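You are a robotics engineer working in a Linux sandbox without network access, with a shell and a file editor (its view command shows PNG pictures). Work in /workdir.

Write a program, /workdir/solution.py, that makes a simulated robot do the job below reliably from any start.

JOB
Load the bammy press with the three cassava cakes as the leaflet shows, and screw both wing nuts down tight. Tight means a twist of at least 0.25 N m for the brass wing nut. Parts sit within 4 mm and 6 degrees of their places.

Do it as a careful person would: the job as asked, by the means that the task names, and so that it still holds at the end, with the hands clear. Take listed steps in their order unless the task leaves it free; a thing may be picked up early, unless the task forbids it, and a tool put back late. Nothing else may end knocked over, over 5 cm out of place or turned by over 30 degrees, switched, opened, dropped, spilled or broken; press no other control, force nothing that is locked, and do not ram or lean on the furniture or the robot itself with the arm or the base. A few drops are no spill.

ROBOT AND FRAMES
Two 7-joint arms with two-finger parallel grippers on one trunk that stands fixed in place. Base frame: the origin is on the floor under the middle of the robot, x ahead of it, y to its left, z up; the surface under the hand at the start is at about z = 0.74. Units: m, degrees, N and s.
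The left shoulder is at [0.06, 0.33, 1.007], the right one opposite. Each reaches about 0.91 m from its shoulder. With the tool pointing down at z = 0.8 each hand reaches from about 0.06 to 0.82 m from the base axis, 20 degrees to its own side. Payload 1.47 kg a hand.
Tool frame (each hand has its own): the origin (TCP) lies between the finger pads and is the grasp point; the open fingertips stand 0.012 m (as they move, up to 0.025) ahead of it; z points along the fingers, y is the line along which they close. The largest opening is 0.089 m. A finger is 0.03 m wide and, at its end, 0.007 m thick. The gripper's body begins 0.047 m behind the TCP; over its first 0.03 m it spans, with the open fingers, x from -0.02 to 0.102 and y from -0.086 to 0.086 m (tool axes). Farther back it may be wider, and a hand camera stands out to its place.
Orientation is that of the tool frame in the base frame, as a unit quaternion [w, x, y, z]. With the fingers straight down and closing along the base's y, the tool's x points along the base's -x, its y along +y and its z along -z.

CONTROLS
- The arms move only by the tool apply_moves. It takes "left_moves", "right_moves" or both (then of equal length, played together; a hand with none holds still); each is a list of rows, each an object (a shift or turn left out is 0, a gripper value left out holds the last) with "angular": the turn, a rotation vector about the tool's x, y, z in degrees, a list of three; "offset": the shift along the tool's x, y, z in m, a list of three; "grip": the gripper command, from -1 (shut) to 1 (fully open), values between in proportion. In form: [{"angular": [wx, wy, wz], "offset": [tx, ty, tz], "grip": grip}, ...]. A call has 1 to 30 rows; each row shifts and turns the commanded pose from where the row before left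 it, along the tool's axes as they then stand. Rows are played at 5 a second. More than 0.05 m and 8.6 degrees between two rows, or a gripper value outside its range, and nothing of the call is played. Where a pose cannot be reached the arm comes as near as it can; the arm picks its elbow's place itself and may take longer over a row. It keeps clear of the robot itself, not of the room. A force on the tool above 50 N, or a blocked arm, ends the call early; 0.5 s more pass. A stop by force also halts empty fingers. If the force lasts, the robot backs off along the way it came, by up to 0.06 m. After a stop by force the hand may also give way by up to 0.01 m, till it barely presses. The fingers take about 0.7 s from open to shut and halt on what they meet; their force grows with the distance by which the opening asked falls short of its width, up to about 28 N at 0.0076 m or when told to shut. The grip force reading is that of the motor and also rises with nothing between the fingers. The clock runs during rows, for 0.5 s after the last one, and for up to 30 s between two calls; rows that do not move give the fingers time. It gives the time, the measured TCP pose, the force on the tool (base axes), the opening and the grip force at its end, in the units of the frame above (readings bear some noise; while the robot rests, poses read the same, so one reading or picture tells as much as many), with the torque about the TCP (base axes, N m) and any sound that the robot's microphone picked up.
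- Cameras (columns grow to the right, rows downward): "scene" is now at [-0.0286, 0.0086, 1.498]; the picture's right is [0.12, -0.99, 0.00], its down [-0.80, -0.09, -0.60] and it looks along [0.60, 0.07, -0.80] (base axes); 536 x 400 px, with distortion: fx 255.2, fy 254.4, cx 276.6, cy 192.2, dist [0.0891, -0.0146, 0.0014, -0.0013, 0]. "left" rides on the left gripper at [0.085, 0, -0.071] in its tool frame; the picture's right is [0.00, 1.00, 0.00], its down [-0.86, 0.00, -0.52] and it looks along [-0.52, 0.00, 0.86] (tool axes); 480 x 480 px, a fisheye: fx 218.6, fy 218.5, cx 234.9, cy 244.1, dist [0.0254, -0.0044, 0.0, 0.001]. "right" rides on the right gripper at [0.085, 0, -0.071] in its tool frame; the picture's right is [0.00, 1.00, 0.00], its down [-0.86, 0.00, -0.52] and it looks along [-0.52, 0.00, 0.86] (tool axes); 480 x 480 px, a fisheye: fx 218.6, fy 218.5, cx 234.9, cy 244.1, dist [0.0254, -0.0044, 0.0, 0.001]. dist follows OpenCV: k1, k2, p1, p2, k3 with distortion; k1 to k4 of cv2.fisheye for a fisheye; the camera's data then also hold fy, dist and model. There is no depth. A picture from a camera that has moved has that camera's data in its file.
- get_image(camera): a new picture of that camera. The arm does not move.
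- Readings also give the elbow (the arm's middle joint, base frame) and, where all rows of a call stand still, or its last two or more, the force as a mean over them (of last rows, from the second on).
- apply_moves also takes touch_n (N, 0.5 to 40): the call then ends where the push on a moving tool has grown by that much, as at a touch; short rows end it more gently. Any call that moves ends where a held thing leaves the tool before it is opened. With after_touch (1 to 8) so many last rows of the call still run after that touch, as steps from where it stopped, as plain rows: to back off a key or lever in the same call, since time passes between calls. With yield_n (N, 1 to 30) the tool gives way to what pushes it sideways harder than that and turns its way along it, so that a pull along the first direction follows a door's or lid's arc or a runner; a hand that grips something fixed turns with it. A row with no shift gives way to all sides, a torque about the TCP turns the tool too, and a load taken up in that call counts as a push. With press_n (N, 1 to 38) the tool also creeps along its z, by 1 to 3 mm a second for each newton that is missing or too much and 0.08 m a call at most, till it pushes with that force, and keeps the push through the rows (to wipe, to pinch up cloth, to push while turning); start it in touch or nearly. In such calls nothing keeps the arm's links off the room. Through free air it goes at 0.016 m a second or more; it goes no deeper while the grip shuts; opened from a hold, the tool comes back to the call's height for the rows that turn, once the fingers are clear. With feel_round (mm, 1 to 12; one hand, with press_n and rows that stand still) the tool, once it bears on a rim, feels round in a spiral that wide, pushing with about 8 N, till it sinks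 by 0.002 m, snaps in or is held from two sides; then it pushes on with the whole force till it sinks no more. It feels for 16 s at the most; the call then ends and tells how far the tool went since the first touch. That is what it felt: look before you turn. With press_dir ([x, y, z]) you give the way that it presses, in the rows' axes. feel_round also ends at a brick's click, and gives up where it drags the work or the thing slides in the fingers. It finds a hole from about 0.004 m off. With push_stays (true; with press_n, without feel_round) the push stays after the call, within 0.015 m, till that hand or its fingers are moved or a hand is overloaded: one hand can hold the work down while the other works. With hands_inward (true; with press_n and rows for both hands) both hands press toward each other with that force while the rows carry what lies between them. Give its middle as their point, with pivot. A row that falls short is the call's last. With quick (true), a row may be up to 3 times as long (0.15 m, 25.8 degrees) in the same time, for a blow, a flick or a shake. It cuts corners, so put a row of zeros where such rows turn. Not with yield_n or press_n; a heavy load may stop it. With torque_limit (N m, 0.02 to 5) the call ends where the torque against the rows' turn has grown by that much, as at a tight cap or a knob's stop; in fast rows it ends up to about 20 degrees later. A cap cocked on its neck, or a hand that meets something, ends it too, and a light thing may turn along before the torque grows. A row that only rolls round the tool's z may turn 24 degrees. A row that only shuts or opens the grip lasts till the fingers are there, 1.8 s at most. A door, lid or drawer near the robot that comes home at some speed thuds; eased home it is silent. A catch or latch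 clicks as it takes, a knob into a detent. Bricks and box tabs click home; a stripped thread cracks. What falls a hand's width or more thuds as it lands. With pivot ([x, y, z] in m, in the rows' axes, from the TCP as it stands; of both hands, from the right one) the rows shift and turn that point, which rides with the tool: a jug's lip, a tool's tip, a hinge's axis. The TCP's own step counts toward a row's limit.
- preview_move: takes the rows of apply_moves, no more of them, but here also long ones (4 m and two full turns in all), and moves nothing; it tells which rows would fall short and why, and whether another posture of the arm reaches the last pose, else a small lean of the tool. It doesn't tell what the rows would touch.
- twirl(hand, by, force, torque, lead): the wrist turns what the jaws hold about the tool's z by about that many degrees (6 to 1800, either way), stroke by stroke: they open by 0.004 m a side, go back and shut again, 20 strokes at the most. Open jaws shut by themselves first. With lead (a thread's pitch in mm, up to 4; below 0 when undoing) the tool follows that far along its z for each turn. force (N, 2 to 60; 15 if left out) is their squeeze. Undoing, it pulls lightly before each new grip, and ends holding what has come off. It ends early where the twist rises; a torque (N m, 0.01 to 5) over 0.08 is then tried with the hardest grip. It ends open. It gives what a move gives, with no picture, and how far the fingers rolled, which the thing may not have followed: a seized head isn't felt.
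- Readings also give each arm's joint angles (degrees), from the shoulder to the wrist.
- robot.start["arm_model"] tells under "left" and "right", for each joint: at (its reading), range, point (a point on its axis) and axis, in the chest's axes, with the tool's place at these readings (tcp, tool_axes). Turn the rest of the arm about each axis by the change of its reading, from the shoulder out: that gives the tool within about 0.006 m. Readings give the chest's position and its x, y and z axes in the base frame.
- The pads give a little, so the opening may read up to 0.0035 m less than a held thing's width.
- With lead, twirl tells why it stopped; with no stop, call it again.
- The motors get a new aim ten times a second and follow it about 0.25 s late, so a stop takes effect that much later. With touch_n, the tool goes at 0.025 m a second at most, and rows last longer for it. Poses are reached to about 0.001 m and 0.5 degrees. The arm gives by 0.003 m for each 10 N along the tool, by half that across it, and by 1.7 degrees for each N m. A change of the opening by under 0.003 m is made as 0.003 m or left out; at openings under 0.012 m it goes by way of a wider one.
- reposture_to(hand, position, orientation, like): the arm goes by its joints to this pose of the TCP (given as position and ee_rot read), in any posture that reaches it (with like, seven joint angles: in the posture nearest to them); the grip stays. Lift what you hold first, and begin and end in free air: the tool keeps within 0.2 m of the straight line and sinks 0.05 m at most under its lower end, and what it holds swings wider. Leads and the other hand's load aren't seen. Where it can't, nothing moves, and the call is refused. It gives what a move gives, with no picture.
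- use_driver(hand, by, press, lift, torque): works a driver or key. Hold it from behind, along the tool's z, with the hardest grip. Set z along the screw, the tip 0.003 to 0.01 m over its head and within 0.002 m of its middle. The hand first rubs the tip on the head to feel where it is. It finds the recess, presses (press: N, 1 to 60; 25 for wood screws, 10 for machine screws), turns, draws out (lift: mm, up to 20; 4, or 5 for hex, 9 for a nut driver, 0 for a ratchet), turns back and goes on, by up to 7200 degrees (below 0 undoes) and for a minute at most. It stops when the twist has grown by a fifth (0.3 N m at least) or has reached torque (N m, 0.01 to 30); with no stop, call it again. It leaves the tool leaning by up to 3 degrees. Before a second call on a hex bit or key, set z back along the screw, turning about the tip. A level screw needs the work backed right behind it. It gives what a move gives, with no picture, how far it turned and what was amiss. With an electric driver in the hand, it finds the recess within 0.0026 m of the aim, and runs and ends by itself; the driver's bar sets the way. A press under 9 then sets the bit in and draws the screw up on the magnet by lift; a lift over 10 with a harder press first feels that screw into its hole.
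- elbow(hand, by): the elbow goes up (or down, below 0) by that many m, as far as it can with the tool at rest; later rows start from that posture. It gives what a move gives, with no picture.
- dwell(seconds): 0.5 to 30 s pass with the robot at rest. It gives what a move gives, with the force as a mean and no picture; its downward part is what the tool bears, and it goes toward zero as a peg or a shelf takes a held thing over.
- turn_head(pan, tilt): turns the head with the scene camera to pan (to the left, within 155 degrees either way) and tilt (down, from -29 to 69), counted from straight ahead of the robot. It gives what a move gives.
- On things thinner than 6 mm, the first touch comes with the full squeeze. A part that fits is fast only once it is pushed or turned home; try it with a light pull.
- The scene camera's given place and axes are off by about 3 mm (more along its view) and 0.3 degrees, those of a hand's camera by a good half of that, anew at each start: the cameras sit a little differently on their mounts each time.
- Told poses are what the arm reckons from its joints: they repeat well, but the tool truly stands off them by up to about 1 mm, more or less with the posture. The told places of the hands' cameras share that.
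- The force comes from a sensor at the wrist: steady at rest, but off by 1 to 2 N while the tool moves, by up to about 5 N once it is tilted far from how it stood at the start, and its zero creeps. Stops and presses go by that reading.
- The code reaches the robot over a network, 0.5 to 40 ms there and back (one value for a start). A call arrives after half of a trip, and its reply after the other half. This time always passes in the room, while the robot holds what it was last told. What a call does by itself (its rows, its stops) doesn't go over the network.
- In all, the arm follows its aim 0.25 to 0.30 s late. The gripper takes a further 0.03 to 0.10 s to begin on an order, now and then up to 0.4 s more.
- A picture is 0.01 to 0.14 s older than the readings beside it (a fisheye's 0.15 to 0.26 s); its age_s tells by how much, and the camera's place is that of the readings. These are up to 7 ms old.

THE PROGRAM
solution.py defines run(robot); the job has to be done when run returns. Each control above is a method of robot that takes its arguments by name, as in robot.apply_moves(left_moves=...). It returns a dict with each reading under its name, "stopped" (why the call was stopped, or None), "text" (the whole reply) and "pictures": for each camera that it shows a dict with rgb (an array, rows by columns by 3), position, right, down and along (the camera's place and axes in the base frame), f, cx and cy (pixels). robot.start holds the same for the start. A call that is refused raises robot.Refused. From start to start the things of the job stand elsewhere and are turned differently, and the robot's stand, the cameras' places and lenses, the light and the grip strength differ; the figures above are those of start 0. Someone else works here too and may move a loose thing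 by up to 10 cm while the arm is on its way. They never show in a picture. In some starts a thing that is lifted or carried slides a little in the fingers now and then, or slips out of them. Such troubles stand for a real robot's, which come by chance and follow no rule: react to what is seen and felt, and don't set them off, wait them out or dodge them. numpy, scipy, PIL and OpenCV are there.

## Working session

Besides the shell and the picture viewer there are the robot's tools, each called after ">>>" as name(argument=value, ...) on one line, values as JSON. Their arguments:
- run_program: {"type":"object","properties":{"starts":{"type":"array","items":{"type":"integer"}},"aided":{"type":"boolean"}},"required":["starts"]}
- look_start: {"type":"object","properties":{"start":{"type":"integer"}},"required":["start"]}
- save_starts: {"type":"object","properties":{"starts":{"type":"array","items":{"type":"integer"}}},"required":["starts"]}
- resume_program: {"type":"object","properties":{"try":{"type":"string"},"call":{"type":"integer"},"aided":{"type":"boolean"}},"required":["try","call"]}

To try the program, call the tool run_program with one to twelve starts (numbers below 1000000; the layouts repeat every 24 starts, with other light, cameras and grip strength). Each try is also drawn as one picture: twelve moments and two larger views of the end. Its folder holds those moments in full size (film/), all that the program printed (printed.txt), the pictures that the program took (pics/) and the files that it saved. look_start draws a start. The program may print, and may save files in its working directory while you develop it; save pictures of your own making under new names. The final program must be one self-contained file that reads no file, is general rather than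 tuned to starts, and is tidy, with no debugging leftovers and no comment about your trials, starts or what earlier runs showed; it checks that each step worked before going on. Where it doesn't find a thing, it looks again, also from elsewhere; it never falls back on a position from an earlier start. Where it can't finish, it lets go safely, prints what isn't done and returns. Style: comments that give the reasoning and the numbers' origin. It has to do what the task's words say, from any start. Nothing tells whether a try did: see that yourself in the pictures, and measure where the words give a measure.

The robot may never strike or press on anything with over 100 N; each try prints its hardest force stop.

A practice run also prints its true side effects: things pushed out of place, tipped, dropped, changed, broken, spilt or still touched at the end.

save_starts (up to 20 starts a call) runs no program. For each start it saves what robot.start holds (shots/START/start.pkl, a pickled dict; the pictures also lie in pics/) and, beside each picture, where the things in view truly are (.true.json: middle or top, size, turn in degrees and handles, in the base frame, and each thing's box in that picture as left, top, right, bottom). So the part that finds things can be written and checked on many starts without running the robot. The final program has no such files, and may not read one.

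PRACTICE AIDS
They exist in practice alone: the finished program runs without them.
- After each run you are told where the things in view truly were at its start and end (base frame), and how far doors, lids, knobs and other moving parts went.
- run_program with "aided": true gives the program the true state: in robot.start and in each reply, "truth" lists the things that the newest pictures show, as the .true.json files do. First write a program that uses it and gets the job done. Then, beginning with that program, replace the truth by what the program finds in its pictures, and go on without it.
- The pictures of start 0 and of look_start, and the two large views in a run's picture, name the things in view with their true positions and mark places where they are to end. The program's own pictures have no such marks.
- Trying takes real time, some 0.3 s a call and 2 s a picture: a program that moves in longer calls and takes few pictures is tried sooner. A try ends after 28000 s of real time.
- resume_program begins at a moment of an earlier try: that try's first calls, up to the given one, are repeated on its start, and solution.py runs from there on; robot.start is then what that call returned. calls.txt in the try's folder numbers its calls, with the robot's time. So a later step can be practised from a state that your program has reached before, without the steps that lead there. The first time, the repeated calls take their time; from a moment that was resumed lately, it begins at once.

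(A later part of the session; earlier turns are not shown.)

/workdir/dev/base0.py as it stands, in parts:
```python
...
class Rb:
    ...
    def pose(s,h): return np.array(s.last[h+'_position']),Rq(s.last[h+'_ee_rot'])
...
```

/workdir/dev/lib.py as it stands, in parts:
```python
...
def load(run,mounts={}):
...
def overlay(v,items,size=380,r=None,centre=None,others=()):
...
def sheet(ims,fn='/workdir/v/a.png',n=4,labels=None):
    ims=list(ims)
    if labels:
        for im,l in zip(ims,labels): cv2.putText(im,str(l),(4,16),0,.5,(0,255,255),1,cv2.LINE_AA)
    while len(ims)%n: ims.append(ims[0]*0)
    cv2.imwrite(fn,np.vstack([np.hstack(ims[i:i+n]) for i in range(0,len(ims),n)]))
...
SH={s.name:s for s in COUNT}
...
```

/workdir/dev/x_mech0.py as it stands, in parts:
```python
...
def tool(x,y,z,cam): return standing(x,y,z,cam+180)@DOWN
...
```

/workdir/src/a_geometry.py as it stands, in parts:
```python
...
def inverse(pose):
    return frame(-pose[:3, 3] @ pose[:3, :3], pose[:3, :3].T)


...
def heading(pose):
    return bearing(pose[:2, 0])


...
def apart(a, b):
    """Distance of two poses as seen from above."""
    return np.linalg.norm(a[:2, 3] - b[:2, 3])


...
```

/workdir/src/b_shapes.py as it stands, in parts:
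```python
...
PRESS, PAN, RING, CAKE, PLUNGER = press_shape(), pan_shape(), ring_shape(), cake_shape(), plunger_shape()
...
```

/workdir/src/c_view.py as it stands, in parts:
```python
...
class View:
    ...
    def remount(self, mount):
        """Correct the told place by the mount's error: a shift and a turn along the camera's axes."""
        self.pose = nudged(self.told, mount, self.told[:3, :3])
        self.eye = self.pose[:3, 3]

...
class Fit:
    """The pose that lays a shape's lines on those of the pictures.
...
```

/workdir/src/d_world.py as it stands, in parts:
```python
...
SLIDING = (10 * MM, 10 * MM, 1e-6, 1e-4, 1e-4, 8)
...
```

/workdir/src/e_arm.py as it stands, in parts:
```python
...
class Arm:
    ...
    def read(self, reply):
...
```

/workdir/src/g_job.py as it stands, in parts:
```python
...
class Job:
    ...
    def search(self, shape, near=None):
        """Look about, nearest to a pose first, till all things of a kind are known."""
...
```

```bash
cd /workdir; grep -v "^      pic" runs/013_start25/debug.txt | cut -c1-190 | head -90
```

```text
calibrated left 0.90 [587.96  70.57] 89.93118100700629 [ 2.02  1.41 -1.9 ] [ 0.02  0.02 -0.21]
calibrated right 0.70 [588.46  68.21] 89.93281718515561 [ 1.08  0.42 -0.95] [ 0.06 -0.21  0.09]
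world (array([ 0.23, -0.65]), array([1.09, 0.79])) press 588 71 808, bar 770 181 751, pan 584 390 749, board 537 -264 746, leaflet 961 101 873, plunger 518 -453 763, plunger 707 -404 763, pl
== pan [0.58 0.39 0.74] left square lean 0 cost 0.2 58.3
   measured 0.96 pan 585.3 390.7 749.0 yaw 81.9 lean 0 | err 0.3 0.7 0.0 yaw 82 tilt 0
   measured 0.89 pan 585.6 390.6 749.0 yaw 82.0 lean 0 | err 0.6 0.6 0.0 yaw 82 tilt 0
   down #66 t 103 w 88.9 sq 0.0 F 0.1 0.0 0.2 T 0.01 0.01 0.01 err 0.6 0.4 -0.7 | 0.1 -0.1 0.2  
   shut #67 t 105 w 81.9 sq 23.4 F 0.2 0.0 0.4 T 0.00 0.00 0.01 err 0.5 0.1 -0.5 | 0.0 0.0 -0.2  
   held 0.90 seen-thought -0.7 0.3 0.1 | 0.5 -0.2 -0.2 | true-thought -1.3 -0.2 0.4 tilt 0 w 81.9
   held 0.77 seen-thought -0.5 0.2 0.1 | 0.7 -0.3 -0.4 | true-thought -0.1 -0.5 -0.2 tilt 0 w 81.9
   over #74 t 116 w 81.9 sq 24.2 F 0.0 -0.2 -1.4 T 0.03 0.00 0.01 err -0.6 -0.0 0.7 | -0.2 0.1 0.3  
   lowered [0. 0. 0.] #75 t 118 w 81.9 sq 23.6 F 0.1 -0.1 0.1 T 0.02 -0.05 0.01 err 0.0 -0.4 4.0 | 0.3 -0.0 -0.2 stopped in row 6 (left hand): the force on the too 
   over #77 t 120 w 81.9 sq 23.8 F 0.2 0.0 -1.5 T 0.01 0.02 0.00 err -0.2 0.1 0.1 | -0.1 0.1 0.3  
   lowered [1.6 0.  0. ] #78 t 121 w 81.9 sq 23.9 F 0.2 -0.1 -1.4 T 0.02 0.02 0.00 err 0.0 -0.1 3.6 | -0.2 -0.1 0.0 stopped in row 6 (left hand): the force on the too 
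   over #80 t 123 w 81.9 sq 23.5 F 0.1 -0.1 -1.4 T 0.03 0.01 0.00 err -0.2 0.4 0.7 | 0.2 -0.1 0.1  
   lowered [0.8  1.39 0.  ] #81 t 125 w 81.9 sq 23.8 F 0.2 -0.2 -1.3 T 0.04 0.01 0.01 err 0.7 -0.5 3.7 | -0.2 0.0 -0.5 stopped in row 6 (left hand): the force on the too 
   over #83 t 127 w 81.9 sq 23.4 F 0.2 0.0 -1.6 T 0.01 0.01 0.00 err -0.2 -0.1 -0.1 | -0.2 0.0 0.0  
   lowered [-0.8   1.39  0.  ] #84 t 128 w 81.9 sq 23.5 F -0.5 0.0 0.6 T 0.01 -0.08 0.01 err 0.0 -0.2 3.7 | 0.2 -0.1 0.1 stopped in row 5 (left hand): the force on the too 
   over #86 t 130 w 81.9 sq 23.2 F 0.1 -0.2 -1.4 T 0.03 0.00 0.00 err 0.2 0.4 -0.0 | -0.2 0.0 0.0  
   lowered [-1.6  0.   0. ] #87 t 132 w 81.9 sq 24.0 F 0.0 -0.2 0.2 T 0.05 0.05 -0.01 err 0.4 -0.2 3.5 | -0.0 -0.0 0.0 stopped in row 6 (left hand): the force on the too 
   over #89 t 134 w 81.9 sq 23.5 F 0.0 -0.1 -1.5 T 0.02 -0.01 0.01 err 0.5 -0.4 -0.2 | -0.0 -0.0 0.0  
   lowered [-0.8  -1.39  0.  ] #90 t 136 w 81.9 sq 23.9 F -0.4 0.0 0.3 T 0.01 -0.03 0.02 err 0.4 -0.1 3.7 | -0.2 0.0 0.0 stopped in row 6 (left hand): the force on the too 
   over #92 t 138 w 81.9 sq 23.8 F -0.1 0.0 -1.4 T 0.00 -0.02 0.00 err -0.5 -0.4 0.1 | -0.0 -0.0 0.0  
   lowered [ 0.8  -1.39  0.  ] #93 t 139 w 81.9 sq 23.8 F -0.1 -0.2 -1.2 T 0.04 -0.02 0.00 err 0.9 0.7 3.8 | -0.0 -0.0 0.0 stopped in row 6 (left hand): the force on the too 
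   over #95 t 141 w 81.9 sq 23.3 F -0.1 -0.1 -1.4 T 0.02 -0.03 0.01 err 1.1 0.1 0.4 | -0.0 -0.0 0.0  
   lowered [3.2 0.  0. ] #96 t 143 w 81.9 sq 23.8 F 0.0 -0.1 -1.4 T 0.02 0.00 0.00 err -0.5 -0.0 4.4 | -0.0 -0.0 0.0 stopped in row 5 (left hand): the force on the too 
   over #98 t 145 w 81.9 sq 23.9 F 0.0 0.0 -1.4 T 0.01 -0.01 0.01 err 0.9 -0.3 -0.1 | -0.0 -0.0 0.0  
   lowered [2.59 1.88 0.  ] #99 t 146 w 81.9 sq 24.1 F -0.9 0.1 0.6 T 0.03 -0.11 0.02 err -0.1 -0.3 3.6 | -0.2 0.0 0.0 stopped in row 6 (left hand): the force on the too 
   over #101 t 148 w 81.9 sq 24.2 F 0.0 -0.2 -1.3 T 0.04 -0.01 0.00 err 0.3 -0.1 0.6 | -0.0 -0.0 0.0  
   lowered [0.99 3.04 0.  ] #102 t 150 w 81.9 sq 24.2 F -0.1 -0.7 -0.5 T 0.08 0.03 0.06 err 0.0 -0.7 4.1 | -0.1 0.1 0.0 stopped in row 6 (left hand): the force on the too 
   over #104 t 152 w 81.9 sq 24.0 F 0.1 0.0 -1.3 T 0.01 0.00 0.01 err 0.7 -0.3 0.2 | -0.0 -0.0 0.0  
   lowered [-0.99  3.04  0.  ] #105 t 154 w 81.9 sq 24.1 F 0.2 -0.6 0.5 T 0.07 0.05 0.00 err 0.1 -0.8 3.6 | 0.1 0.1 0.0 stopped in row 6 (left hand): the force on the too 
   over #107 t 156 w 81.9 sq 24.6 F 0.0 -0.1 -1.3 T 0.02 -0.01 -0.01 err 0.2 0.2 -0.7 | -0.0 -0.0 0.0  
   lowered [-2.59  1.88  0.  ] #108 t 158 w 81.9 sq 23.8 F 0.0 0.0 0.4 T 0.02 0.05 0.00 err 0.9 -0.0 3.5 | 0.1 -0.1 0.0 stopped in row 5 (left hand): the force on the too 
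   over #110 t 159 w 81.9 sq 23.5 F 0.0 0.0 -1.4 T 0.00 -0.01 0.01 err -0.2 -0.4 1.0 | -0.0 -0.0 0.0  
   lowered [-3.2  0.   0. ] #111 t 161 w 81.9 sq 23.8 F 0.7 -0.2 0.6 T -0.04 0.03 0.01 err 1.0 -0.2 3.8 | 0.1 -0.1 -0.1 stopped in row 6 (left hand): the force on the too 
   over #113 t 163 w 81.9 sq 23.6 F 0.1 0.1 -1.4 T -0.01 0.01 -0.01 err 0.3 0.3 0.6 | -0.0 -0.0 0.0  
   lowered [-2.59 -1.88  0.  ] #114 t 165 w 81.9 sq 23.4 F 0.2 0.0 -1.1 T -0.01 -0.05 0.06 err 0.6 0.2 3.5 | -0.0 -0.0 -0.1 stopped in row 6 (left hand): the force on the too 
   over #116 t 167 w 81.9 sq 23.7 F 0.0 0.0 -1.3 T -0.01 -0.02 0.01 err -0.2 -0.3 0.2 | -0.0 -0.0 0.0  
   lowered [-0.99 -3.04  0.  ] #117 t 168 w 81.9 sq 23.9 F -0.3 0.5 -1.2 T -0.02 -0.04 0.02 err 0.3 0.4 3.9 | -0.0 -0.0 0.0 stopped in row 6 (left hand): the force on the too 
   over #119 t 170 w 81.9 sq 23.9 F 0.0 0.1 -1.3 T 0.00 0.00 0.01 err 0.2 0.1 -0.1 | -0.0 -0.0 0.0  
   lowered [ 0.99 -3.04  0.  ] #120 t 172 w 81.9 sq 23.9 F -0.1 0.2 0.2 T -0.02 -0.03 -0.02 err 1.0 0.3 3.7 | -0.1 -0.1 0.1 stopped in row 6 (left hand): the force on the too 
   over #122 t 174 w 81.9 sq 23.8 F -0.1 0.0 -1.4 T 0.00 -0.02 0.00 err 0.2 0.1 0.5 | -0.0 -0.0 0.0  
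   lowered [ 2.59 -1.88  0.  ] #123 t 176 w 81.9 sq 23.8 F -0.8 0.2 0.4 T 0.00 -0.07 0.00 err -0.2 -0.1 3.7 | -0.2 0.0 0.0 stopped in row 6 (left hand): the force on the too 
   set down #126 t 186 w 81.9 sq 23.6 F 0.3 0.1 0.1 T 0.01 -0.14 0.01 err 0.7 0.1 0.4 | 0.1 -0.0 0.1 stopped in row 19 (left hand): the force on the to 
== pan [0.55 0.34 0.74] left square lean 0 cost 0.0 188.1
   measured 0.89 pan 544.4 336.1 749.0 yaw -0.0 lean 0 | err 0.4 0.1 0.0 yaw 0 tilt 0
   measured 0.94 pan 544.1 336.0 749.0 yaw -0.1 lean 0 | err 0.1 -0.0 0.0 yaw 0 tilt 0
   down #138 t 200 w 88.9 sq 0.1 F 0.2 0.2 0.6 T -0.03 0.00 0.02 err -0.6 0.2 0.3 | 0.1 -0.0 0.0  
   shut #139 t 201 w 81.9 sq 23.8 F -0.2 0.0 0.3 T -0.01 -0.09 0.00 err -0.9 0.1 -0.1 | -0.3 0.0 0.0  
   held 0.85 seen-thought -1.7 -0.5 -0.3 | -0.3 0.1 0.1 | true-thought 0.1 -0.1 0.1 tilt 0 w 81.9
   held 0.82 seen-thought -0.5 0.8 5.7 | 0.6 0.8 -0.2 | true-thought -0.1 0.3 5.6 tilt 0 w 81.9
   over #146 t 212 w 81.9 sq 23.6 F 0.0 0.0 -1.0 T 0.00 0.00 0.00 err 0.5 -0.2 0.3 | 0.3 -0.3 0.4  
   lowered [0. 0. 0.] #147 t 214 w 81.9 sq 24.0 F -0.1 -0.2 -0.6 T 0.08 0.00 -0.02 err 0.0 0.2 1.4 | -0.2 0.1 -0.1 stopped in row 7 (left hand): the force on the too 
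   seated? 1.00 off [ 0.57 -0.03  0.  ] 0.1 free 1.00 [ 0.46 -0.02  0.18] lean 0.4
   seated pan 588.0 71.1 779.0 yaw 90.0 lean 0 | err -0.0 1.1 0.0 yaw -90 tilt 0
== ring [0.36 0.25 0.74] left square lean 0 cost 0.1 217.2
   measured 1.00 ring 359.4 253.6 759.0 yaw -0.0 lean 0 | err 0.4 1.6 0.0 yaw 174 tilt 0
   measured 1.00 ring 359.2 254.0 759.0 yaw -0.0 lean 0 | err 0.2 2.0 0.0 yaw 174 tilt 0
   down #162 t 231 w 74.9 sq 0.1 F 0.0 -0.1 0.5 T 0.00 -0.02 0.01 err -0.8 -0.2 -0.7 | -0.0 0.0 0.2  
   shut #163 t 232 w 58.0 sq 23.8 F 0.0 0.0 0.5 T -0.01 -0.03 0.00 err -0.8 -0.2 -0.5 | 0.1 0.1 -0.3  
   held 1.00 seen-thought 0.5 0.5 -0.3 | -0.2 -0.1 0.0 | true-thought 2.4 0.8 -0.1 tilt 0 w 58.0
   held 0.83 seen-thought 0.8 0.5 -0.5 | -0.1 0.1 -0.0 | true-thought 1.9 0.8 0.0 tilt 0 w 57.7
   over #170 t 240 w 57.7 sq 23.2 F 0.0 0.1 0.2 T -0.02 -0.01 0.01 err -0.3 -0.0 0.1 | -0.2 0.1 0.2  
   lowered [0. 0. 0.] #171 t 242 w 57.7 sq 23.1 F -0.3 -0.2 1.8 T 0.01 0.03 0.01 err 0.5 0.1 -0.0 | 0.3 0.0 -0.3  
   seated? 0.92 off [-0.39 -0.22  0.  ] -0.0 free 0.92 [-0.11 -0.16  0.12] lean 0.5
   seated ring 588.1 146.7 793.0 yaw 90.0 lean 0 | err 0.1 1.7 0.0 yaw 170 tilt 0
== ring [0.72 0.61 0.74] left  lean 12 cost 1.3 244.7
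   measured 1.00 ring 724.8 614.8 759.0 yaw -0.0 lean 0 | err -0.2 0.8 0.0 yaw -43 tilt 0
   measured 1.00 ring 724.4 614.4 759.0 yaw -0.0 lean 0 | err -0.6 0.4 0.0 yaw -43 tilt 0
   down #186 t 258 w 74.9 sq 0.0 F 0.4 -0.1 0.8 T 0.02 0.08 0.01 err 0.6 0.9 -0.7 | -0.0 -0.1 0.0  
   shut #187 t 260 w 58.0 sq 23.8 F 0.3 0.0 0.6 T -0.02 0.06 0.00 err 0.7 1.0 -0.3 | -0.0 0.0 0.0  
   held 0.76 seen-thought 0.2 -0.2 -0.5 | 0.1 0.3 0.0 | true-thought 0.9 -0.2 -0.3 tilt 0 w 58.0
   set down #192 t 268 w 58.0 sq 23.5 F 0.5 0.0 1.0 T 0.00 0.03 0.02 err 0.9 1.1 0.4 | -0.0 0.2 0.0 stopped in row 11 (left hand): the force on the to 
== ring [0.65 0.31 0.74] left square lean 0 cost 0.0 269.9
   measured 1.00 ring 646.9 312.1 759.0 yaw -0.0 lean 0 | err -0.1 0.1 0.0 yaw -44 tilt 0
   measured 1.00 ring 646.4 312.1 759.0 yaw -0.0 lean 0 | err -0.6 0.1 0.0 yaw -44 tilt 0
   down #205 t 282 w 75.1 sq 0.1 F 0.0 -0.1 0.3 T 0.01 0.01 0.01 err -0.3 0.4 -0.2 | 0.2 -0.0 0.1  
   shut #206 t 284 w 58.0 sq 24.0 F 0.1 -0.1 0.4 T 0.01 0.01 0.01 err -0.2 0.4 0.2 | 0.2 -0.0 0.1  
   held 0.89 seen-thought 0.4 -0.2 -0.9 | 0.0 -0.2 -0.0 | true-thought 1.0 -0.6 0.4 tilt 0 w 58.0
   held 0.83 seen-thought -0.5 0.6 -0.5 | -0.3 0.3 -0.0 | true-thought 0.7 0.7 -0.2 tilt 0 w 58.0
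   over #213 t 293 w 58.0 sq 23.6 F -0.1 0.0 0.1 T 0.00 -0.01 0.02 err -0.3 0.4 -0.2 | 0.1 0.1 -0.3  
   lowered [0. 0. 0.] #214 t 294 w 58.0 sq 23.5 F 0.2 -0.1 0.7 T -0.02 -0.01 0.01 err 0.2 0.0 -0.1 | 0.2 0.0 0.4 stopped in row 3 (left hand): the force on the too 
   seated? 0.96 off [0.4  0.19 0.  ] -0.0 free 0.99 [0.9  0.09 0.32] lean 0.9
   seated ring 587.8 71.5 793.0 yaw 90.0 lean 0 | err -0.2 1.5 0.0 yaw -119 tilt 0
== ring [0.78 0.47 0.74] left  lean 12 cost 1.3 297.2
   measured 1.00 ring 775.7 466.0 759.0 yaw 0.0 lean 0 | err -0.3 1.0 -0.0 yaw 56 tilt 0
   measured 1.00 ring 775.2 465.8 759.0 yaw 0.0 lean 0 | err -0.8 0.8 0.0 yaw 56 tilt 0
   down #229 t 310 w 75.1 sq 0.1 F 0.2 0.1 0.5 T -0.01 0.04 0.01 err 0.6 0.4 -1.1 | 0.1 -0.1 0.3  
   shut #230 t 312 w 58.5 sq 24.0 F 0.1 0.0 0.5 T 0.01 0.04 0.01 err 0.8 0.2 -0.7 | 0.1 -0.1 0.3  
```

```bash
cd /workdir && cat > dev/sum.py <<'E'
import sys,re
# compact view of a debug file
for run in sys.argv[1:]:
    print('#####',run); out=[]; n=0
    for l in open(f'/workdir/runs/{run}/debug.txt'):
        l=l.strip(); w=l.split()
        if not w or w[0] in('pic','world','over','down','shut','measure'): continue
        if w[0]=='==': out.append('\n'+re.sub(r' lean 0| cost 0\.\d|square|\s+0\.74','',l[3:]))
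        elif w[0]=='measured':
            m=re.search(r'lean (\d+).*err (\S+) (\S+) (\S+) .*tilt (\d+)',l)
            if m and (float(w[1])<.8 or max(abs(float(m[i])) for i in(2,3,4))>2 or m[1]!='0' or m[5]!='0'): out.append(f'm{w[1]}({m[2]},{m[3]},{m[4]};{m[1]}/{m[5]})')
            elif not m and float(w[1])<.8: out.append(f'm{w[1]}')
        elif w[0]=='held':
            v=[float(x) for x in w[3:6]+w[7:10]]; t=[float(x) for x in w[12:15]] if 'true-thought' in l else [0]
            if float(w[1])<.6 or max(map(abs,v[:3]+t))>2 or max(map(abs,v[3:]))>3: out.append(f'h{w[1]}({",".join(w[3:6])};{",".join(w[7:10])}'+(f' T{",".join(w[12:15])};{w[16]}' if len(t)>1 else '')+')')
        elif w[0]=='lowered': m=re.search(r'err \S+ \S+ (\S+)',l); out.append('z'+m[1])
        elif w[0]=='set': out.append('setdown')
        elif w[0]=='seated?': out.append(re.sub(r'\s+',' ',l[6:]).replace('[ ','[').replace(' ]',']').replace(' off','').replace(' 0.]',']'))
        elif w[0]=='seated': pass
        elif w[0]=='stroke': out.append('s'+('!'+w[1] if 'stopped' in l else ''))
        elif w[0]=='tighten': out.append('T'+l.split(' T ')[1].split()[2])
        else: out.append('<'+l[:170]+'>')
    print(re.sub(r'(s )+','s.. ',' '.join(out)))
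E
python dev/sum.py 013_start25 013_start26 013_start28 | cut -c1-700
```

```text
##### 013_start25
<calibrated left 0.90 [587.96  70.57] 89.93118100700629 [ 2.02  1.41 -1.9 ] [ 0.02  0.02 -0.21]> <calibrated right 0.70 [588.46  68.21] 89.93281718515561 [ 1.08  0.42 -0.95] [ 0.06 -0.21  0.09]> 
pan [0.58 0.39] left  58.3 z4.0 z3.6 z3.7 z3.7 z3.5 z3.7 z3.8 z4.4 z3.6 z4.1 z3.6 z3.5 z3.8 z3.5 z3.9 z3.7 z3.7 setdown 
pan [0.55 0.34] left  188.1 h0.82(-0.5,0.8,5.7;0.6,0.8,-0.2 T-0.1,0.3,5.6;0) z1.4 ? 1.00 [0.57 -0.03] 0.1 free 1.00 [0.46 -0.02 0.18] lean 0.4 
ring [0.36 0.25] left  217.2 h1.00(0.5,0.5,-0.3;-0.2,-0.1,0.0 T2.4,0.8,-0.1;0) z-0.0 ? 0.92 [-0.39 -0.22] -0.0 free 0.92 [-0.11 -0.16 0.12] lean 0.5 
ring [0.72 0.61] left  lean 12 cost 1.3 244.7 setdown 
ring [0.65 0.31] left  269.9 z-0.1 ? 0.96 [0.4 0.19] -0.0 free 0.99 [0.9 0.09 0.32] lean 0.9 
ring [0.78 0.47] left  lean 12 cost 1.3 297.2 setdown 
ring [0.65 0.31] left  322.0 h0.44(-1.1,0.7,0.7;-0.6,-1.9,0.0 T1.5,-0.3,-0.6;0) z3.0 ? 0.78 [-1.25 -1.16] -0.0 free 0.76 [-0.97 -1.19 0.3] lean 0.1 
cake [0.46 0.04] right  90.1 h0.56(-0.2,-0.0,-0.3;0.0,1.9,0.0 T1.5,1.9,-0.8;0) h0.36(-0.0,-0.1,1.6;0.0,-2.9,-0.0 T-2.4,0.1,3.8;1) z1.1 ? 0.54 [0.89 0.69 -0.] 0.0 free 0.84 [-0.04 2.19 -1.02] lean 7.5 
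cake [ 0.63 -0.2] right  384.1 <!! TROUBLE the right arm finds.. no clear way> <Traceback (most recent call last):> <File "solution.py", line 1363, in run> <try: _run(Proxy(robot))> <~~~~^^^^^^^^^^^^^^> <File "solution.py", line 1315, in run> <job.park()> <~~~~~~~~^^> <File "solution.py", line 1009, in park> <self.rise(self.working)> <~~~~~~~~~^^^^^^^^^^^^^^> <File "solution.py", line 1005, in rise> <arm.go(*(Planner(self.world, None).route(arm, goal) if self.world else [goal]))> <~~~~~~~~~~~~~~~~~~~~~~~~~~~~~~~^^^^^^^^^^^> <File "solution.py", line 962, in route> <raise Trouble(f"the {arm.side} arm finds.. no clear way")> <<run_path>.Trouble: the right arm finds.. no clear way>
##### 013_start26
<calibrated left 0.81 [638.65  20.9 ] 90.0577438177869 [ 0.    1.04 -5.06] [ 0.06  0.18 -0.1 ]> <calibrated right 0.80 [636.42  17.9 ] 89.92079252977852 [-0.17  0.7  -4.53] [-0.02 -0.1   0.09]> 
pan [0.45 0.22] right  75.9 m0.88(2.1,1.1,0.0;0/0) m0.95(2.4,0.5,0.0;0/0) h0.95(0.2,-0.0,0.3;0.1,0.5,0.1 T-0.0,-2.6,-0.4;0) h0.85(-0.1,0.0,0.5;0.2,0.7,0.0 T-0.5,-2.1,0.5;1) z3.1 z2.1 ? 0.92 [0.36 -1.43] -0.1 free 0.96 [0.34 -1.46 0.33] lean 0.4 
ring [0.65 0.48] left  58.3 z5.9 z6.2 z5.9 z2.8 ? 0.86 [1.25 0.49] -0.0 free 0.89 [1.78 0.22 0.2] lean 1.0 
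ring [0.57 0.26] left  156.2 z3.8 ? 0.92 [1.38 0.23] -0.0 free 0.92 [1.66 0.19 -0.06] lean 0.4 
ring [0.9  0.3] left  lean 46 cost 4.4 183.1 setdown 
ring [0.69 0.27] left  208.5 h0.55(-1.0,1.1,-0.2;-0.8,-1.0,0.0 T-0.2,-0.4,0.0;0) z-0.1 ? 0.79 [-0.27 -1.3 -0.] 0.0 free 0.83 [-0.49 -1.37 -0.23] lean 0.2 
cake [ 0.69 -0.19  0.75] right  lean 25 cost 4.0 118.2 m1.00(-0.1,0.4,-2.3;23/17) <gone cake [ 0.69 -0.19  0.75] 0.03 0.00745909818726522> <!! TROUBLE the cake is.. not where it was> 
cake [ 0.76 -0.47] right  lean 12 cost 1.2 255.8 h0.43(0.1,0.0,-0.3;-0.0,1.1,-0.0 T-2.4,1.0,-0.1;0) setdown 
cake [0.51 0.05] left  242.6 <STOPPED apply_moves.. #228 stopped in row 1 (left hand): the held thing left the tool; the commanded pose is.. now the measured one> h0.56(-0.2,0.0,-0.1;-0.0,0.9,-0.0 T-1.0,0.4,-0.5;0) z2.0 ? 0.52 [-0.35 -1.06 -0.] 0.0 free 0.81 [11.01 -1.42 0.32] lean 5.8 
cake [ 0.72 -0.24] right  285.5 m0.70(0.6,1.3,-0.2;0/0) m0.76(0.8,1.7,-0.2;0/0) <STOPPED apply_moves.. #254 stopped in row 2 (right hand): the held thing left the tool; the commanded pose is.. now the measured one> <!! TROUBLE the right arm did not get where it was.. sent (stopped in row 2 (right hand): the held thing left the tool; the commanded pose is.. now the measured one)> 
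cake [ 0.72 -0.24] right  332.9 m0.76(0.4,1.2,-0.3;0/0) h0.58(1.0,0.0,-0.4;-0.0,2.6,-0.0 T0.5,3.2,-0.0;0) h0.55(-0.1,-0.0,-0.1;0.0,1.1,0.0 T-0.7,-1.7,0.2;1) z0.0 ? 0.48 [0.52 2.02 -0.] 0.0 free 0.65 [1.57 0.41 -0.29] lean 6.2 
cake [ 0.5  -0.43] right  360.5 m0.58(1.4,1.2,-0.2;0/0) m0.73(1.6,1.0,-0.2;0/0) <STOPPED apply_moves.. #294 stopped in row 1 (right hand): the held thing left the tool; the commanded pose is.. now the measured one> h0.64(-0.4,0.1,-0.7;0.0,2.2,-0.0 T-0.8,-2.3,-1.4;0) z0.2 ? 0.48 [2.14 1.32 -0.] 0.0 free 0.59 [0.67 2.25 -0.17] lean 4.0 
plunger [ 0.44 -0.02] left  316.3 m0.76(-0.7,0.2,-0.2;0/0) m0.79(-1.0,-0.1,-0.1;0/0) z0.4 ? 0.87 [1.06 -0.46] -0.1 free 0.85 [0.76 -0.33 0.06] lean 1.0 
plunger [ 0.64 -0.53] right  395.8 m0.76(1.2,2.7,-0.2;0/0) m0.82(0.8,2.4,-0.1;0/0) h0.58(1.0,0.9,-0.9;-1.0,-1.6,0.0 T0.4,2.9,-0.4;0) h0.52(0.1,0.2,0.3;-0.1,-0.5,0.0 T0.4,-2.0,-0.1;1) z1.9 ? 0.56 [-2.13 -0.34] -0.0 free 0.48 [-5.04 -0.96 0.29] lean 4.8 
plunger [ 0.91 -0.35] right  lean 46 cost 4.6 456.3 m0.74(0.5,1.2,-0.2;0/0) setdown 
plunger [ 0.51 -0.1] left  428.6 m0.73(-0.4,-0.1,-0.2;0/0) z2.5 ? 0.81 [2.29 -0.2] 0.2 free 0.79 [1.89 0.08 0.27] lean 1.4 
bar [0.74 0.04] left  lean 36 cost 5.9 519.7 setdown 
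bar [0.51 0.02] left  553.0 h0.59(-0.0,-0.5,0.1;0.5,-1.8,-0.6 T0.9,0.6,-0.4;1) z-0.1 ? 0.59 [1.1 -0.58 -0.] -0.3 free 0.62 [0.23 -0.92 -2.5] lean 1.2 
nut [0.78 0.28] left  lean 12 cost 1.4 581.9 setdown 
nut [0.71 0.25] left  cost 1.5 614.9 z4.5 z5.1 z5.3 z2.2 s.. s!12 T-0.03 T-0.05 T-0.06 T-0.07 T0.15 T0.45 ? 0.52 [0.13 -0.17] 0.0 free 0.51 [1.01 0.12 1.63] lean 1.2 
nut [ 0.77 -0.32] right  lean 12 cost 1.1 491.1 h0.38(-0.1,0.8,-0.3;-0.6,1.4,-0.5 T-0.6,1.9,-0.3;0) setdown 
nut [ -0.26] right  779.2 h0.94(-0.7,1.2,0.2;-0.9,-0.2,0.3 T-1.4,2.4,-0.1;0) h0.83(0.6,0.1,-0.7;0.0,0.6,-0.1 T-0.8,-2.7,0.0;0) z3.3 z9.3 z9.3 z9.3 z9.3 z9.4 z9.4 z9.4 z9.4 z9.4 z9.4 z9.4 z9.4 z9.5 z9.5 z9.5 z9.5 <STOPPED apply_moves.. #653 stopped in row 4 (right hand): the held thing left the tool; the commanded pose is.. now the measured one> <!! TROUBLE the right arm did not get where it was.. sent (stopped in row 4 (right hand): the held thing left the tool; the commanded pose is.. now the measured one)> <searching nut [ 0.52 -0.08  0.94]> <!! TROUBLE no nut can be taken> <!! TROUBLE no nut can be taken> <!! TROUBLE no nut can be taken> <gone nut [ 0.67 -0.21  0.75] 0.23 0.00761563051230
##### 013_start28
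<calibrated left 0.86 [588.2  219.68] 89.94068811891775 [ 1.85  3.33 -0.69] [-0.16 -0.15  0.09]> <calibrated right 0.92 [585.6  219.56] 90.26846480029465 [-0.19  1.13 -1.23] [ 0.01 -0.1  -0.17]> 
pan [0.54 0.56] left  57.9 z4.0 z4.3 z4.7 z4.2 z4.0 z4.0 z4.0 z5.7 z3.9 z4.3 z5.1 z4.1 z4.5 z3.7 z4.3 z4.7 z4.4 setdown 
pan [0.45 0.45] left  181.3 z4.2 z3.8 z3.7 z4.2 z3.8 z5.7 z4.3 z6.8 z4.1 z4.1 z4.0 z4.0 z4.1 z4.4 z5.1 z7.4 z4.6 setdown 
pan [0.45 0.45] left  270.0 z4.0 z4.4 z4.0 z4.1 z3.7 z3.7 z4.0 z4.0 z4.3 z4.4 z4.6 z4.1 z4.3 z4.0 z4.3 z4.2 z4.4 setdown 
pan [0.45 0.45] left  358.1 <STOPPED apply_moves.. #287 stopped in row 6 (left hand): the held thing left the tool; the commanded pose is.. now the measured one> <!! TROUBLE the left arm did not get where it was.. sent (stopped in row 6 (left hand): the held thing left the tool; the commanded pose is.. now the measured one)> 
pan [0.44 0.4] left  378.0 h0.86(-0.2,0.8,2.6;0.5,0.3,-0.3 T-1.4,0.2,3.1;0) z2.8 z2.4 ? 0.87 [0.17 -0.88 -0.] 0.2 free 0.98 [0.08 -1.05 0.4] lean 1.1 
ring [0.64 0.67] left  410.2 <STOPPED apply_moves.. #334 stopped in row 10 (left hand): the held thing left the tool; the commanded pose is.. now the measured one> <!! TROUBLE the left arm did not get where it was.. sent (stopped in row 10 (left hand): the held thing left the tool; the commanded pose is.. now the measured one)> 
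ring [0.54 0.53] left  434.8 z-0.3 ? 0.93 [1.45 -0.35] -0.0 free 0.93 [1.83 -0.68 0.34] lean 0.9 
ring [0.64 0.52] left  463.3 z0.4 ? 0.96 [0.12 -0.2] -0.0 free 0.96 [0.21 -0.42 0.39] lean 0.6 
ring [0.74 0.41] left  492.7 h0.56(0.3,1.0,0.5;-0.9,1.5,-0.0 T1.4,0.3,0.0;0) z0.1 ? 0.86 [0.59 -0.9] -0.0 free 0.81 [0.77 -0.94 0.33] lean 0.3 
cake [0.5  0.25] left  522.4 m0.74(0.1,-0.1,-0.2;0/0) m0.75(0.0,-0.2,-0.2;0/0) h0.55(0.9,0.0,-0.2;-0.0,1.8,-0.0 T0.0,-0.4,0.6;0) h0.42(0.6,0.0,0.2;-0.0,0.5,0.0 T-0.1,-0.1,0.5;0) z2.0 ? 0.48 [0.9 -1.38 -0.] 0.0 free 0.63 [0.1 -1.33 -1.17] lean 7.5 
cake [ 0.45 -0.25] left  549.7 m0.78(-0.3,-0.0,-0.2;0/0) h0.58(0.5,0.0,-0.1;-0.0,1.8,0.0 T0.8,0.3,-0.7;0) h0.55(-0.6,0.0,0.2;0.0,0.9,0.0 T-0.7,0.3,-0.3;0) z2.3 ? 0.46 [-0.41 -0.34 -0.] 0.0 free 0.67 [10.28 0.27 0.15] lean 3.8 
cake [ 0.67 -0.07] right  88.6 h0.57(-0.3,-0.0,-0.3;0.0,1.4,0.0 T0.0,0.5,-0.4;0) h0.53(-1.8,-0.0,-0.4;0.0,0.1,-0.0 T-1.4,-1.0,-0.3;0) z2.3 ? 0.46 [-1.07 -0.18 -0.] 0.0 free 0.81 [-2.59 -3.05 -0.16] lean 3.4 
plunger [0.41 0.19] left  583.1 <!! TROUBLE the right arm finds.. no clear way> <Traceback (most recent call last):> <File "solution.py", line 1363, in run> <try: _run(Proxy(robot))> <~~~~^^^^^^^^^^^^^^> <File "solution.py", line 1315, in run> <job.park()> <~~~~~~~~^^> <File "solution.py", line 1009, in park> <self.rise(self.working)> <~~~~~~~~~^^^^^^^^^^^^^^> <File "solution.py", line 1005, in rise> <arm.go(*(Planner(self.world, None).route(arm, goal) if self.world else [goal]))> <~~~~~~~~~~~~~~~~~~~~~~~~~~~~~~~^^^^^^^^^^^> <File "solution.py", line 962, in route> <raise Trouble(f"the {arm.side} arm finds.. no clear way")> <<run_path>.Trouble: the right arm finds.. no clear way>
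```

```bash
cd /workdir && for r in 013_start25 013_start26 013_start28; do awk '/^== /{k=$2} (k=="cake"||k=="nut") && /shut|STOPPED|lowered/' runs/$r/debug.txt | cut -c1-150 | head -22; done; grep -n "gauge\|seated" runs/013_start26/debug.txt | grep pic | awk '{printf "%s:%s ",$3,$4}'; sed -n '226,230p;252,255p' runs/013_start26/calls.txt | cut -c1-400
```

```text
   shut #274 t 369 w 45.2 sq 2.5 F 0.0 -1.0 2.1 T -0.08 0.03 -0.01 err -0.0 0.4 0.0 | -0.0 -0.1 -0.1  
   lowered [0. 0. 0.] #282 t 381 w 44.7 sq 1.8 F -0.2 1.1 1.2 T -0.03 -0.05 -0.01 err -0.6 1.1 1.1 | -0.1 0.1 0.1 stopped in row 8 (right hand): the f
   shut #208 t 270 w 44.9 sq 1.6 F -0.4 0.6 0.6 T -0.08 0.00 -0.02 err -0.9 0.3 0.6 | 0.1 -0.1 -0.3  
   STOPPED apply_moves #228 stopped in row 1 (left hand): the held thing left the tool; the commanded pose is now the measured one
   shut #228 t 299 w 44.9 sq 0.7 F 0.3 -0.1 -0.1 T 0.05 0.03 0.01 err -0.5 -0.2 -0.5 | 0.3 -0.4 0.2 stopped in row 1 (left hand): the held thing left 
   lowered [0. 0. 0.] #236 t 310 w 44.9 sq 2.0 F 0.2 -0.3 0.3 T 0.08 0.06 -0.01 err 0.5 -0.3 2.0 | -0.0 -0.0 0.1 stopped in row 7 (left hand): the for
   shut #253 t 329 w 43.2 sq 16.9 F -1.1 0.1 2.6 T -0.05 0.03 -0.02 err -0.1 0.8 1.1 | -0.2 0.1 0.1  
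   STOPPED apply_moves #254 stopped in row 2 (right hand): the held thing left the tool; the commanded pose is now the measured one
   shut #270 t 347 w 44.9 sq 2.6 F -0.3 0.4 0.5 T -0.05 -0.04 -0.03 err 0.6 -0.3 0.0 | -0.0 0.4 0.1  
   lowered [0. 0. 0.] #278 t 357 w 44.9 sq 1.6 F -0.1 0.4 0.2 T -0.05 0.01 -0.01 err 0.3 0.5 0.0 | 0.1 -0.1 -0.1  
   STOPPED apply_moves #294 stopped in row 1 (right hand): the held thing left the tool; the commanded pose is now the measured one
   shut #294 t 376 w 44.9 sq 1.4 F 0.1 0.2 -0.4 T -0.03 0.02 -0.02 err 0.3 0.5 0.9 | 0.1 0.1 0.2 stopped in row 1 (right hand): the held thing left 
   lowered [0. 0. 0.] #302 t 388 w 44.9 sq 1.5 F 0.0 0.1 0.4 T -0.04 0.02 -0.02 err 0.0 0.2 0.2 | 0.2 -0.0 -0.1 stopped in row 8 (right hand): the for
   shut #456 t 599 w 18.9 sq 28.1 F 0.8 0.6 -0.4 T -0.05 0.09 -0.01 err 0.4 -0.9 -0.0 | -0.0 0.1 -0.1  
   shut #475 t 630 w 20.5 sq 27.8 F 1.0 -0.5 1.0 T 0.06 0.13 -0.01 err 0.6 0.5 -1.1 | 0.0 0.0 -0.0  
   lowered [0. 0. 0.] #483 t 640 w 20.5 sq 27.8 F 0.1 -0.2 0.8 T 0.05 0.13 -0.01 err 0.9 -0.3 4.5 | 0.1 -0.1 -0.1 stopped in row 6 (left hand): the fo
   lowered [1.6 0.  0. ] #486 t 643 w 20.5 sq 27.8 F 0.7 -0.3 1.2 T 0.08 0.15 0.00 err 0.0 -0.1 5.1 | 0.1 -0.1 -0.1 stopped in row 6 (left hand): the 
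   lowered [0.8  1.39 0.  ] #489 t 647 w 20.5 sq 27.9 F 0.4 0.1 0.5 T 0.03 0.09 0.00 err 0.1 0.0 5.3 | 0.1 0.2 0.1 stopped in row 5 (left hand): the f
   lowered [-0.8   1.39  0.  ] #492 t 650 w 19.1 sq 28.0 F 2.1 -2.6 -1.0 T 0.02 0.07 0.00 err 0.5 -2.1 2.2 | 0.1 0.1 0.1 stopped in row 6 (left hand):
   shut #576 t 771 w 17.3 sq 28.0 F -0.7 1.1 1.2 T -0.17 -0.03 -0.06 err 0.4 0.0 0.8 | 0.0 -0.2 -0.1  
   shut #595 t 793 w 18.4 sq 27.4 F -0.1 0.8 -0.3 T -0.10 -0.03 -0.03 err -0.1 -0.1 0.6 | -0.0 -0.1 -0.1  
   lowered [0. 0. 0.] #603 t 803 w 18.4 sq 27.8 F 1.0 1.1 -0.2 T -0.13 -0.07 -0.02 err 1.2 0.1 3.3 | -0.2 -0.3 -0.1 stopped in row 6 (right hand): the
   lowered [1.6 0.  0. ] #606 t 806 w 3.9 sq 25.9 F 4.3 2.2 -1.7 T -0.06 -0.05 -0.05 err -0.1 0.9 9.3 | -0.3 0.1 -0.1 stopped in row 3 (right hand): t
   lowered [0.8  1.39 0.  ] #609 t 809 w 3.9 sq 25.9 F 4.2 2.5 -1.6 T -0.11 -0.07 -0.03 err 0.8 -0.5 9.3 | -0.1 0.2 -0.0 stopped in row 3 (right hand)
   shut #422 t 537 w 44.9 sq 2.0 F -0.5 -0.3 0.7 T 0.04 -0.05 0.00 err 0.1 -0.5 0.8 | 0.0 0.0 -0.0  
   lowered [0. 0. 0.] #430 t 547 w 44.0 sq 2.1 F -0.3 0.0 0.1 T 0.00 -0.07 0.01 err 0.7 0.1 2.0 | 0.0 0.0 -0.1 stopped in row 8 (left hand): the force
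   shut #446 t 565 w 44.9 sq 2.6 F -0.3 0.1 0.3 T 0.01 -0.03 0.00 err -0.2 0.1 0.4 | 0.1 -0.1 -0.4  
   lowered [0. 0. 0.] #454 t 577 w 42.8 sq 6.1 F -0.6 -0.2 1.0 T 0.00 -0.06 0.00 err -0.1 -0.1 2.3 | -0.0 -0.2 -0.1 stopped in row 8 (left hand): the 
   shut #471 t 597 w 44.9 sq 2.1 F 0.1 -0.3 1.2 T 0.09 -0.01 0.01 err 0.0 0.1 -0.5 | -0.0 -0.1 0.1  
   lowered [0. 0. 0.] #479 t 609 w 45.2 sq 2.6 F -0.2 -0.6 1.1 T 0.06 0.07 0.02 err -0.0 -0.3 2.3 | -0.2 -0.1 -0.2 stopped in row 7 (right hand): the 
18:gauge 19:gauge 20:seated 23:gauge 24:gauge 25:seated 28:gauge 29:gauge 30:seated 33:gauge 36:gauge 37:gauge 38:seated 44:gauge 47:gauge 48:gauge 49:seated 55:gauge 56:gauge 57:seated 60:gauge 61:gauge 62:seated 65:gauge 66:gauge 67:seated 70:gauge 71:gauge 72:seated 75:gauge 78:gauge 79:gauge 80:seated 83:gauge 86:gauge 87:gauge 88:seated 91:gauge 94:gauge 95:gauge 96:seated 99:gauge 102:gauge 103:gauge 226 294.5 s apply_moves
227 297.4 s apply_moves
228 299.0 s apply_moves
229 300.1 s apply_moves
230 301.1 s dwell
252 328.0 s apply_moves
253 328.9 s apply_moves
254 329.9 s apply_moves
255 330.8 s apply_moves
```

```bash
cd /workdir && cat > dev/c1.py <<'E'
exec(open('/workdir/dev/lib.py').read())
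SH['press']=PRESS
for run in sys.argv[1:]:
  V=load(run); P=[p for n,p,f in V[-1].log['world'] if n=='press'][0]
  for h in('left','right'):
    W=[v for v in V if v.log['hand']==h]; m=W[-1].log['mount']; B=W[-1].log['bias']
    for v in W:
        Bi=inverse(v.log['bias']); v.told=Bi@v.told; v.tool=Bi@v.tool; v.remount(m)
    U=[];out=[]
    for v in W:
        if apart(v.pose,P)<.3:
            oth=[(SH[n],p) for n,p,f in v.log['world'] if n!='press']
            if v.log['tag']=='gauge': continue
            f=Fit([v],PRESS,P,SLIDING,(6,4,2.5,2),oth)
            if f.count>60: U.append(v); out.append('%s%.2f(%.1f,%.1f,%.1f)'%(v.log['tag'][0],f.score,f.pose[0,3]*1e3-round(P[0,3]*1e3),f.pose[1,3]*1e3-round(P[1,3]*1e3),heading(f.pose)-90))
    print(run,h,(P[:2,3]*1e3).round(),' '.join(out[:22]))
E
python dev/c1.py 013_start25 013_start26 013_start28
cat > dev/show.py <<'E'
exec(open('/workdir/dev/lib.py').read())
SH['press']=PRESS
# show.py run shape pic pic ... : crops round the thing as the program thought (left) 
run,name=sys.argv[1:3]; V=load(run); ims=[]; lab=[]
for n in map(int,sys.argv[3:]):
    v=V[n]
    if 'held' in v.log: pose=v.tool@v.log['held'][1]
    else: pose=min([p for k,p,f in V[min(n+1,len(V)-1)].log['world'] if k==name],key=lambda p:apart(p,v.tool))
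    oth=[(SH[k],p) for k,p,f in v.log['world'] if k!=name]
    ims.append(overlay(v,[(SH[name],pose)],size=380,others=oth if 'held' not in v.log else ())); lab.append(f"{n} {v.log['tag']}")
sheet(ims,labels=lab)
E
python dev/show.py 013_start26 cake 43 44 47 48 49 55 56 57 59 60 61 62
```

```text
013_start25 left [588.  71.] s0.99(-0.1,-0.3,-0.0) s0.72(-0.8,0.0,-0.3) c0.99(-0.0,-0.3,-0.0) c0.95(0.0,-0.8,-0.1) c0.88(0.6,-0.3,-0.0) c0.99(-0.1,-0.9,-0.0) a0.88(-2.5,-0.6,-1.0) a0.91(-0.3,-1.7,-0.1) s0.98(-0.3,-0.6,-0.1) s0.95(-0.3,-0.3,-0.2) a0.96(1.8,-0.8,0.6) s0.93(-0.2,-0.6,-0.1) a0.98(1.5,-0.4,0.5) s0.86(0.4,-1.4,-0.0)
013_start25 right [588.  71.] s0.78(0.4,-3.5,-0.0) s0.71(-4.0,-4.5,0.9) c0.69(-1.3,-2.5,0.6) c0.76(0.5,-2.9,-0.1) c0.74(-0.4,-2.3,-0.3) c0.73(0.7,-2.8,0.0) a0.99(-0.7,-2.9,0.0) a0.86(-1.0,-2.9,0.0) s0.89(-0.0,-2.9,-0.3)
013_start26 left [639.  21.] s0.87(0.4,0.2,0.1) s0.87(-1.3,0.9,0.1) c0.84(-0.6,-0.1,0.3) c0.92(-0.4,-0.5,0.1) c0.75(0.1,0.0,0.1) c0.83(-0.3,-0.4,-0.1) s0.93(-0.3,0.1,0.0) a0.87(-0.6,0.4,0.0) s0.93(-0.3,0.4,0.0) a0.62(0.6,0.4,0.1) s0.90(-0.2,-1.2,0.1) a0.81(-1.1,-0.1,0.3) a0.79(-1.1,-1.9,0.3) s0.97(-0.5,-0.0,0.0) a1.00(-1.8,-0.4,0.2) s1.00(-0.4,-0.7,0.1) a0.82(-1.2,-0.5,0.3) a0.82(-2.5,-0.8,0.7) s0.96(-0.2,-0.5,-0.0) a0.73(0.4,0.7,0.1) a0.85(1.7,1.2,-0.2) a0.87(-1.8,0.0,0.1)
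013_start26 right [639.  21.] s0.81(-2.7,-3.3,-0.1) s0.92(-3.0,-3.4,-0.4) c0.78(-2.8,-3.1,0.0) c0.70(-2.3,-3.0,-0.1) c0.73(-3.1,-2.3,0.1) c0.89(-2.5,-3.1,0.0) s0.89(-1.3,-3.1,-0.1) a0.59(-5.3,-4.1,1.2) a0.78(1.1,-4.0,-0.8) r0.90(1.2,-3.7,-0.9) s0.98(-1.6,-2.9,-0.2) s0.99(-1.4,-3.2,-0.2) s0.93(-1.5,-3.1,-0.1) r0.87(-1.9,-2.4,-0.2) s0.81(-2.3,-3.1,0.0) r0.88(-2.6,-2.8,-0.0) r0.89(-2.8,-2.3,-0.0) r0.90(-2.3,-2.4,-0.1) r0.98(-2.8,-1.7,-0.1) r0.99(-2.7,-1.7,-0.1) r0.99(-3.0,-1.4,-0.1)
013_start28 left [588. 220.] s0.81(-0.1,-0.3,-0.1) c0.97(0.1,-0.1,-0.0) c0.97(0.2,-0.4,-0.1) c0.74(0.6,0.3,-0.1) c0.99(0.2,-0.8,-0.1) r0.82(-1.2,0.5,-0.3) s0.93(0.6,-0.1,-0.2) r0.97(0.2,-0.4,-0.1) s0.97(0.1,0.7,-0.1) a0.99(0.3,0.2,0.0) s0.97(-0.0,-0.2,-0.1) a0.99(1.9,-0.1,0.3) s0.88(0.5,-0.7,-0.1) a0.93(0.5,-0.7,-0.0) a0.86(0.0,-0.7,-0.0) s0.90(0.3,0.0,-0.2) s0.98(0.1,-0.0,-0.2)
013_start28 right [588. 220.] c0.92(-2.6,-0.4,0.3) c0.86(-2.4,-0.3,0.3) c1.00(-2.4,-0.1,0.3) c0.94(-2.3,-1.1,0.2) s0.99(-1.1,-1.2,0.2)
```

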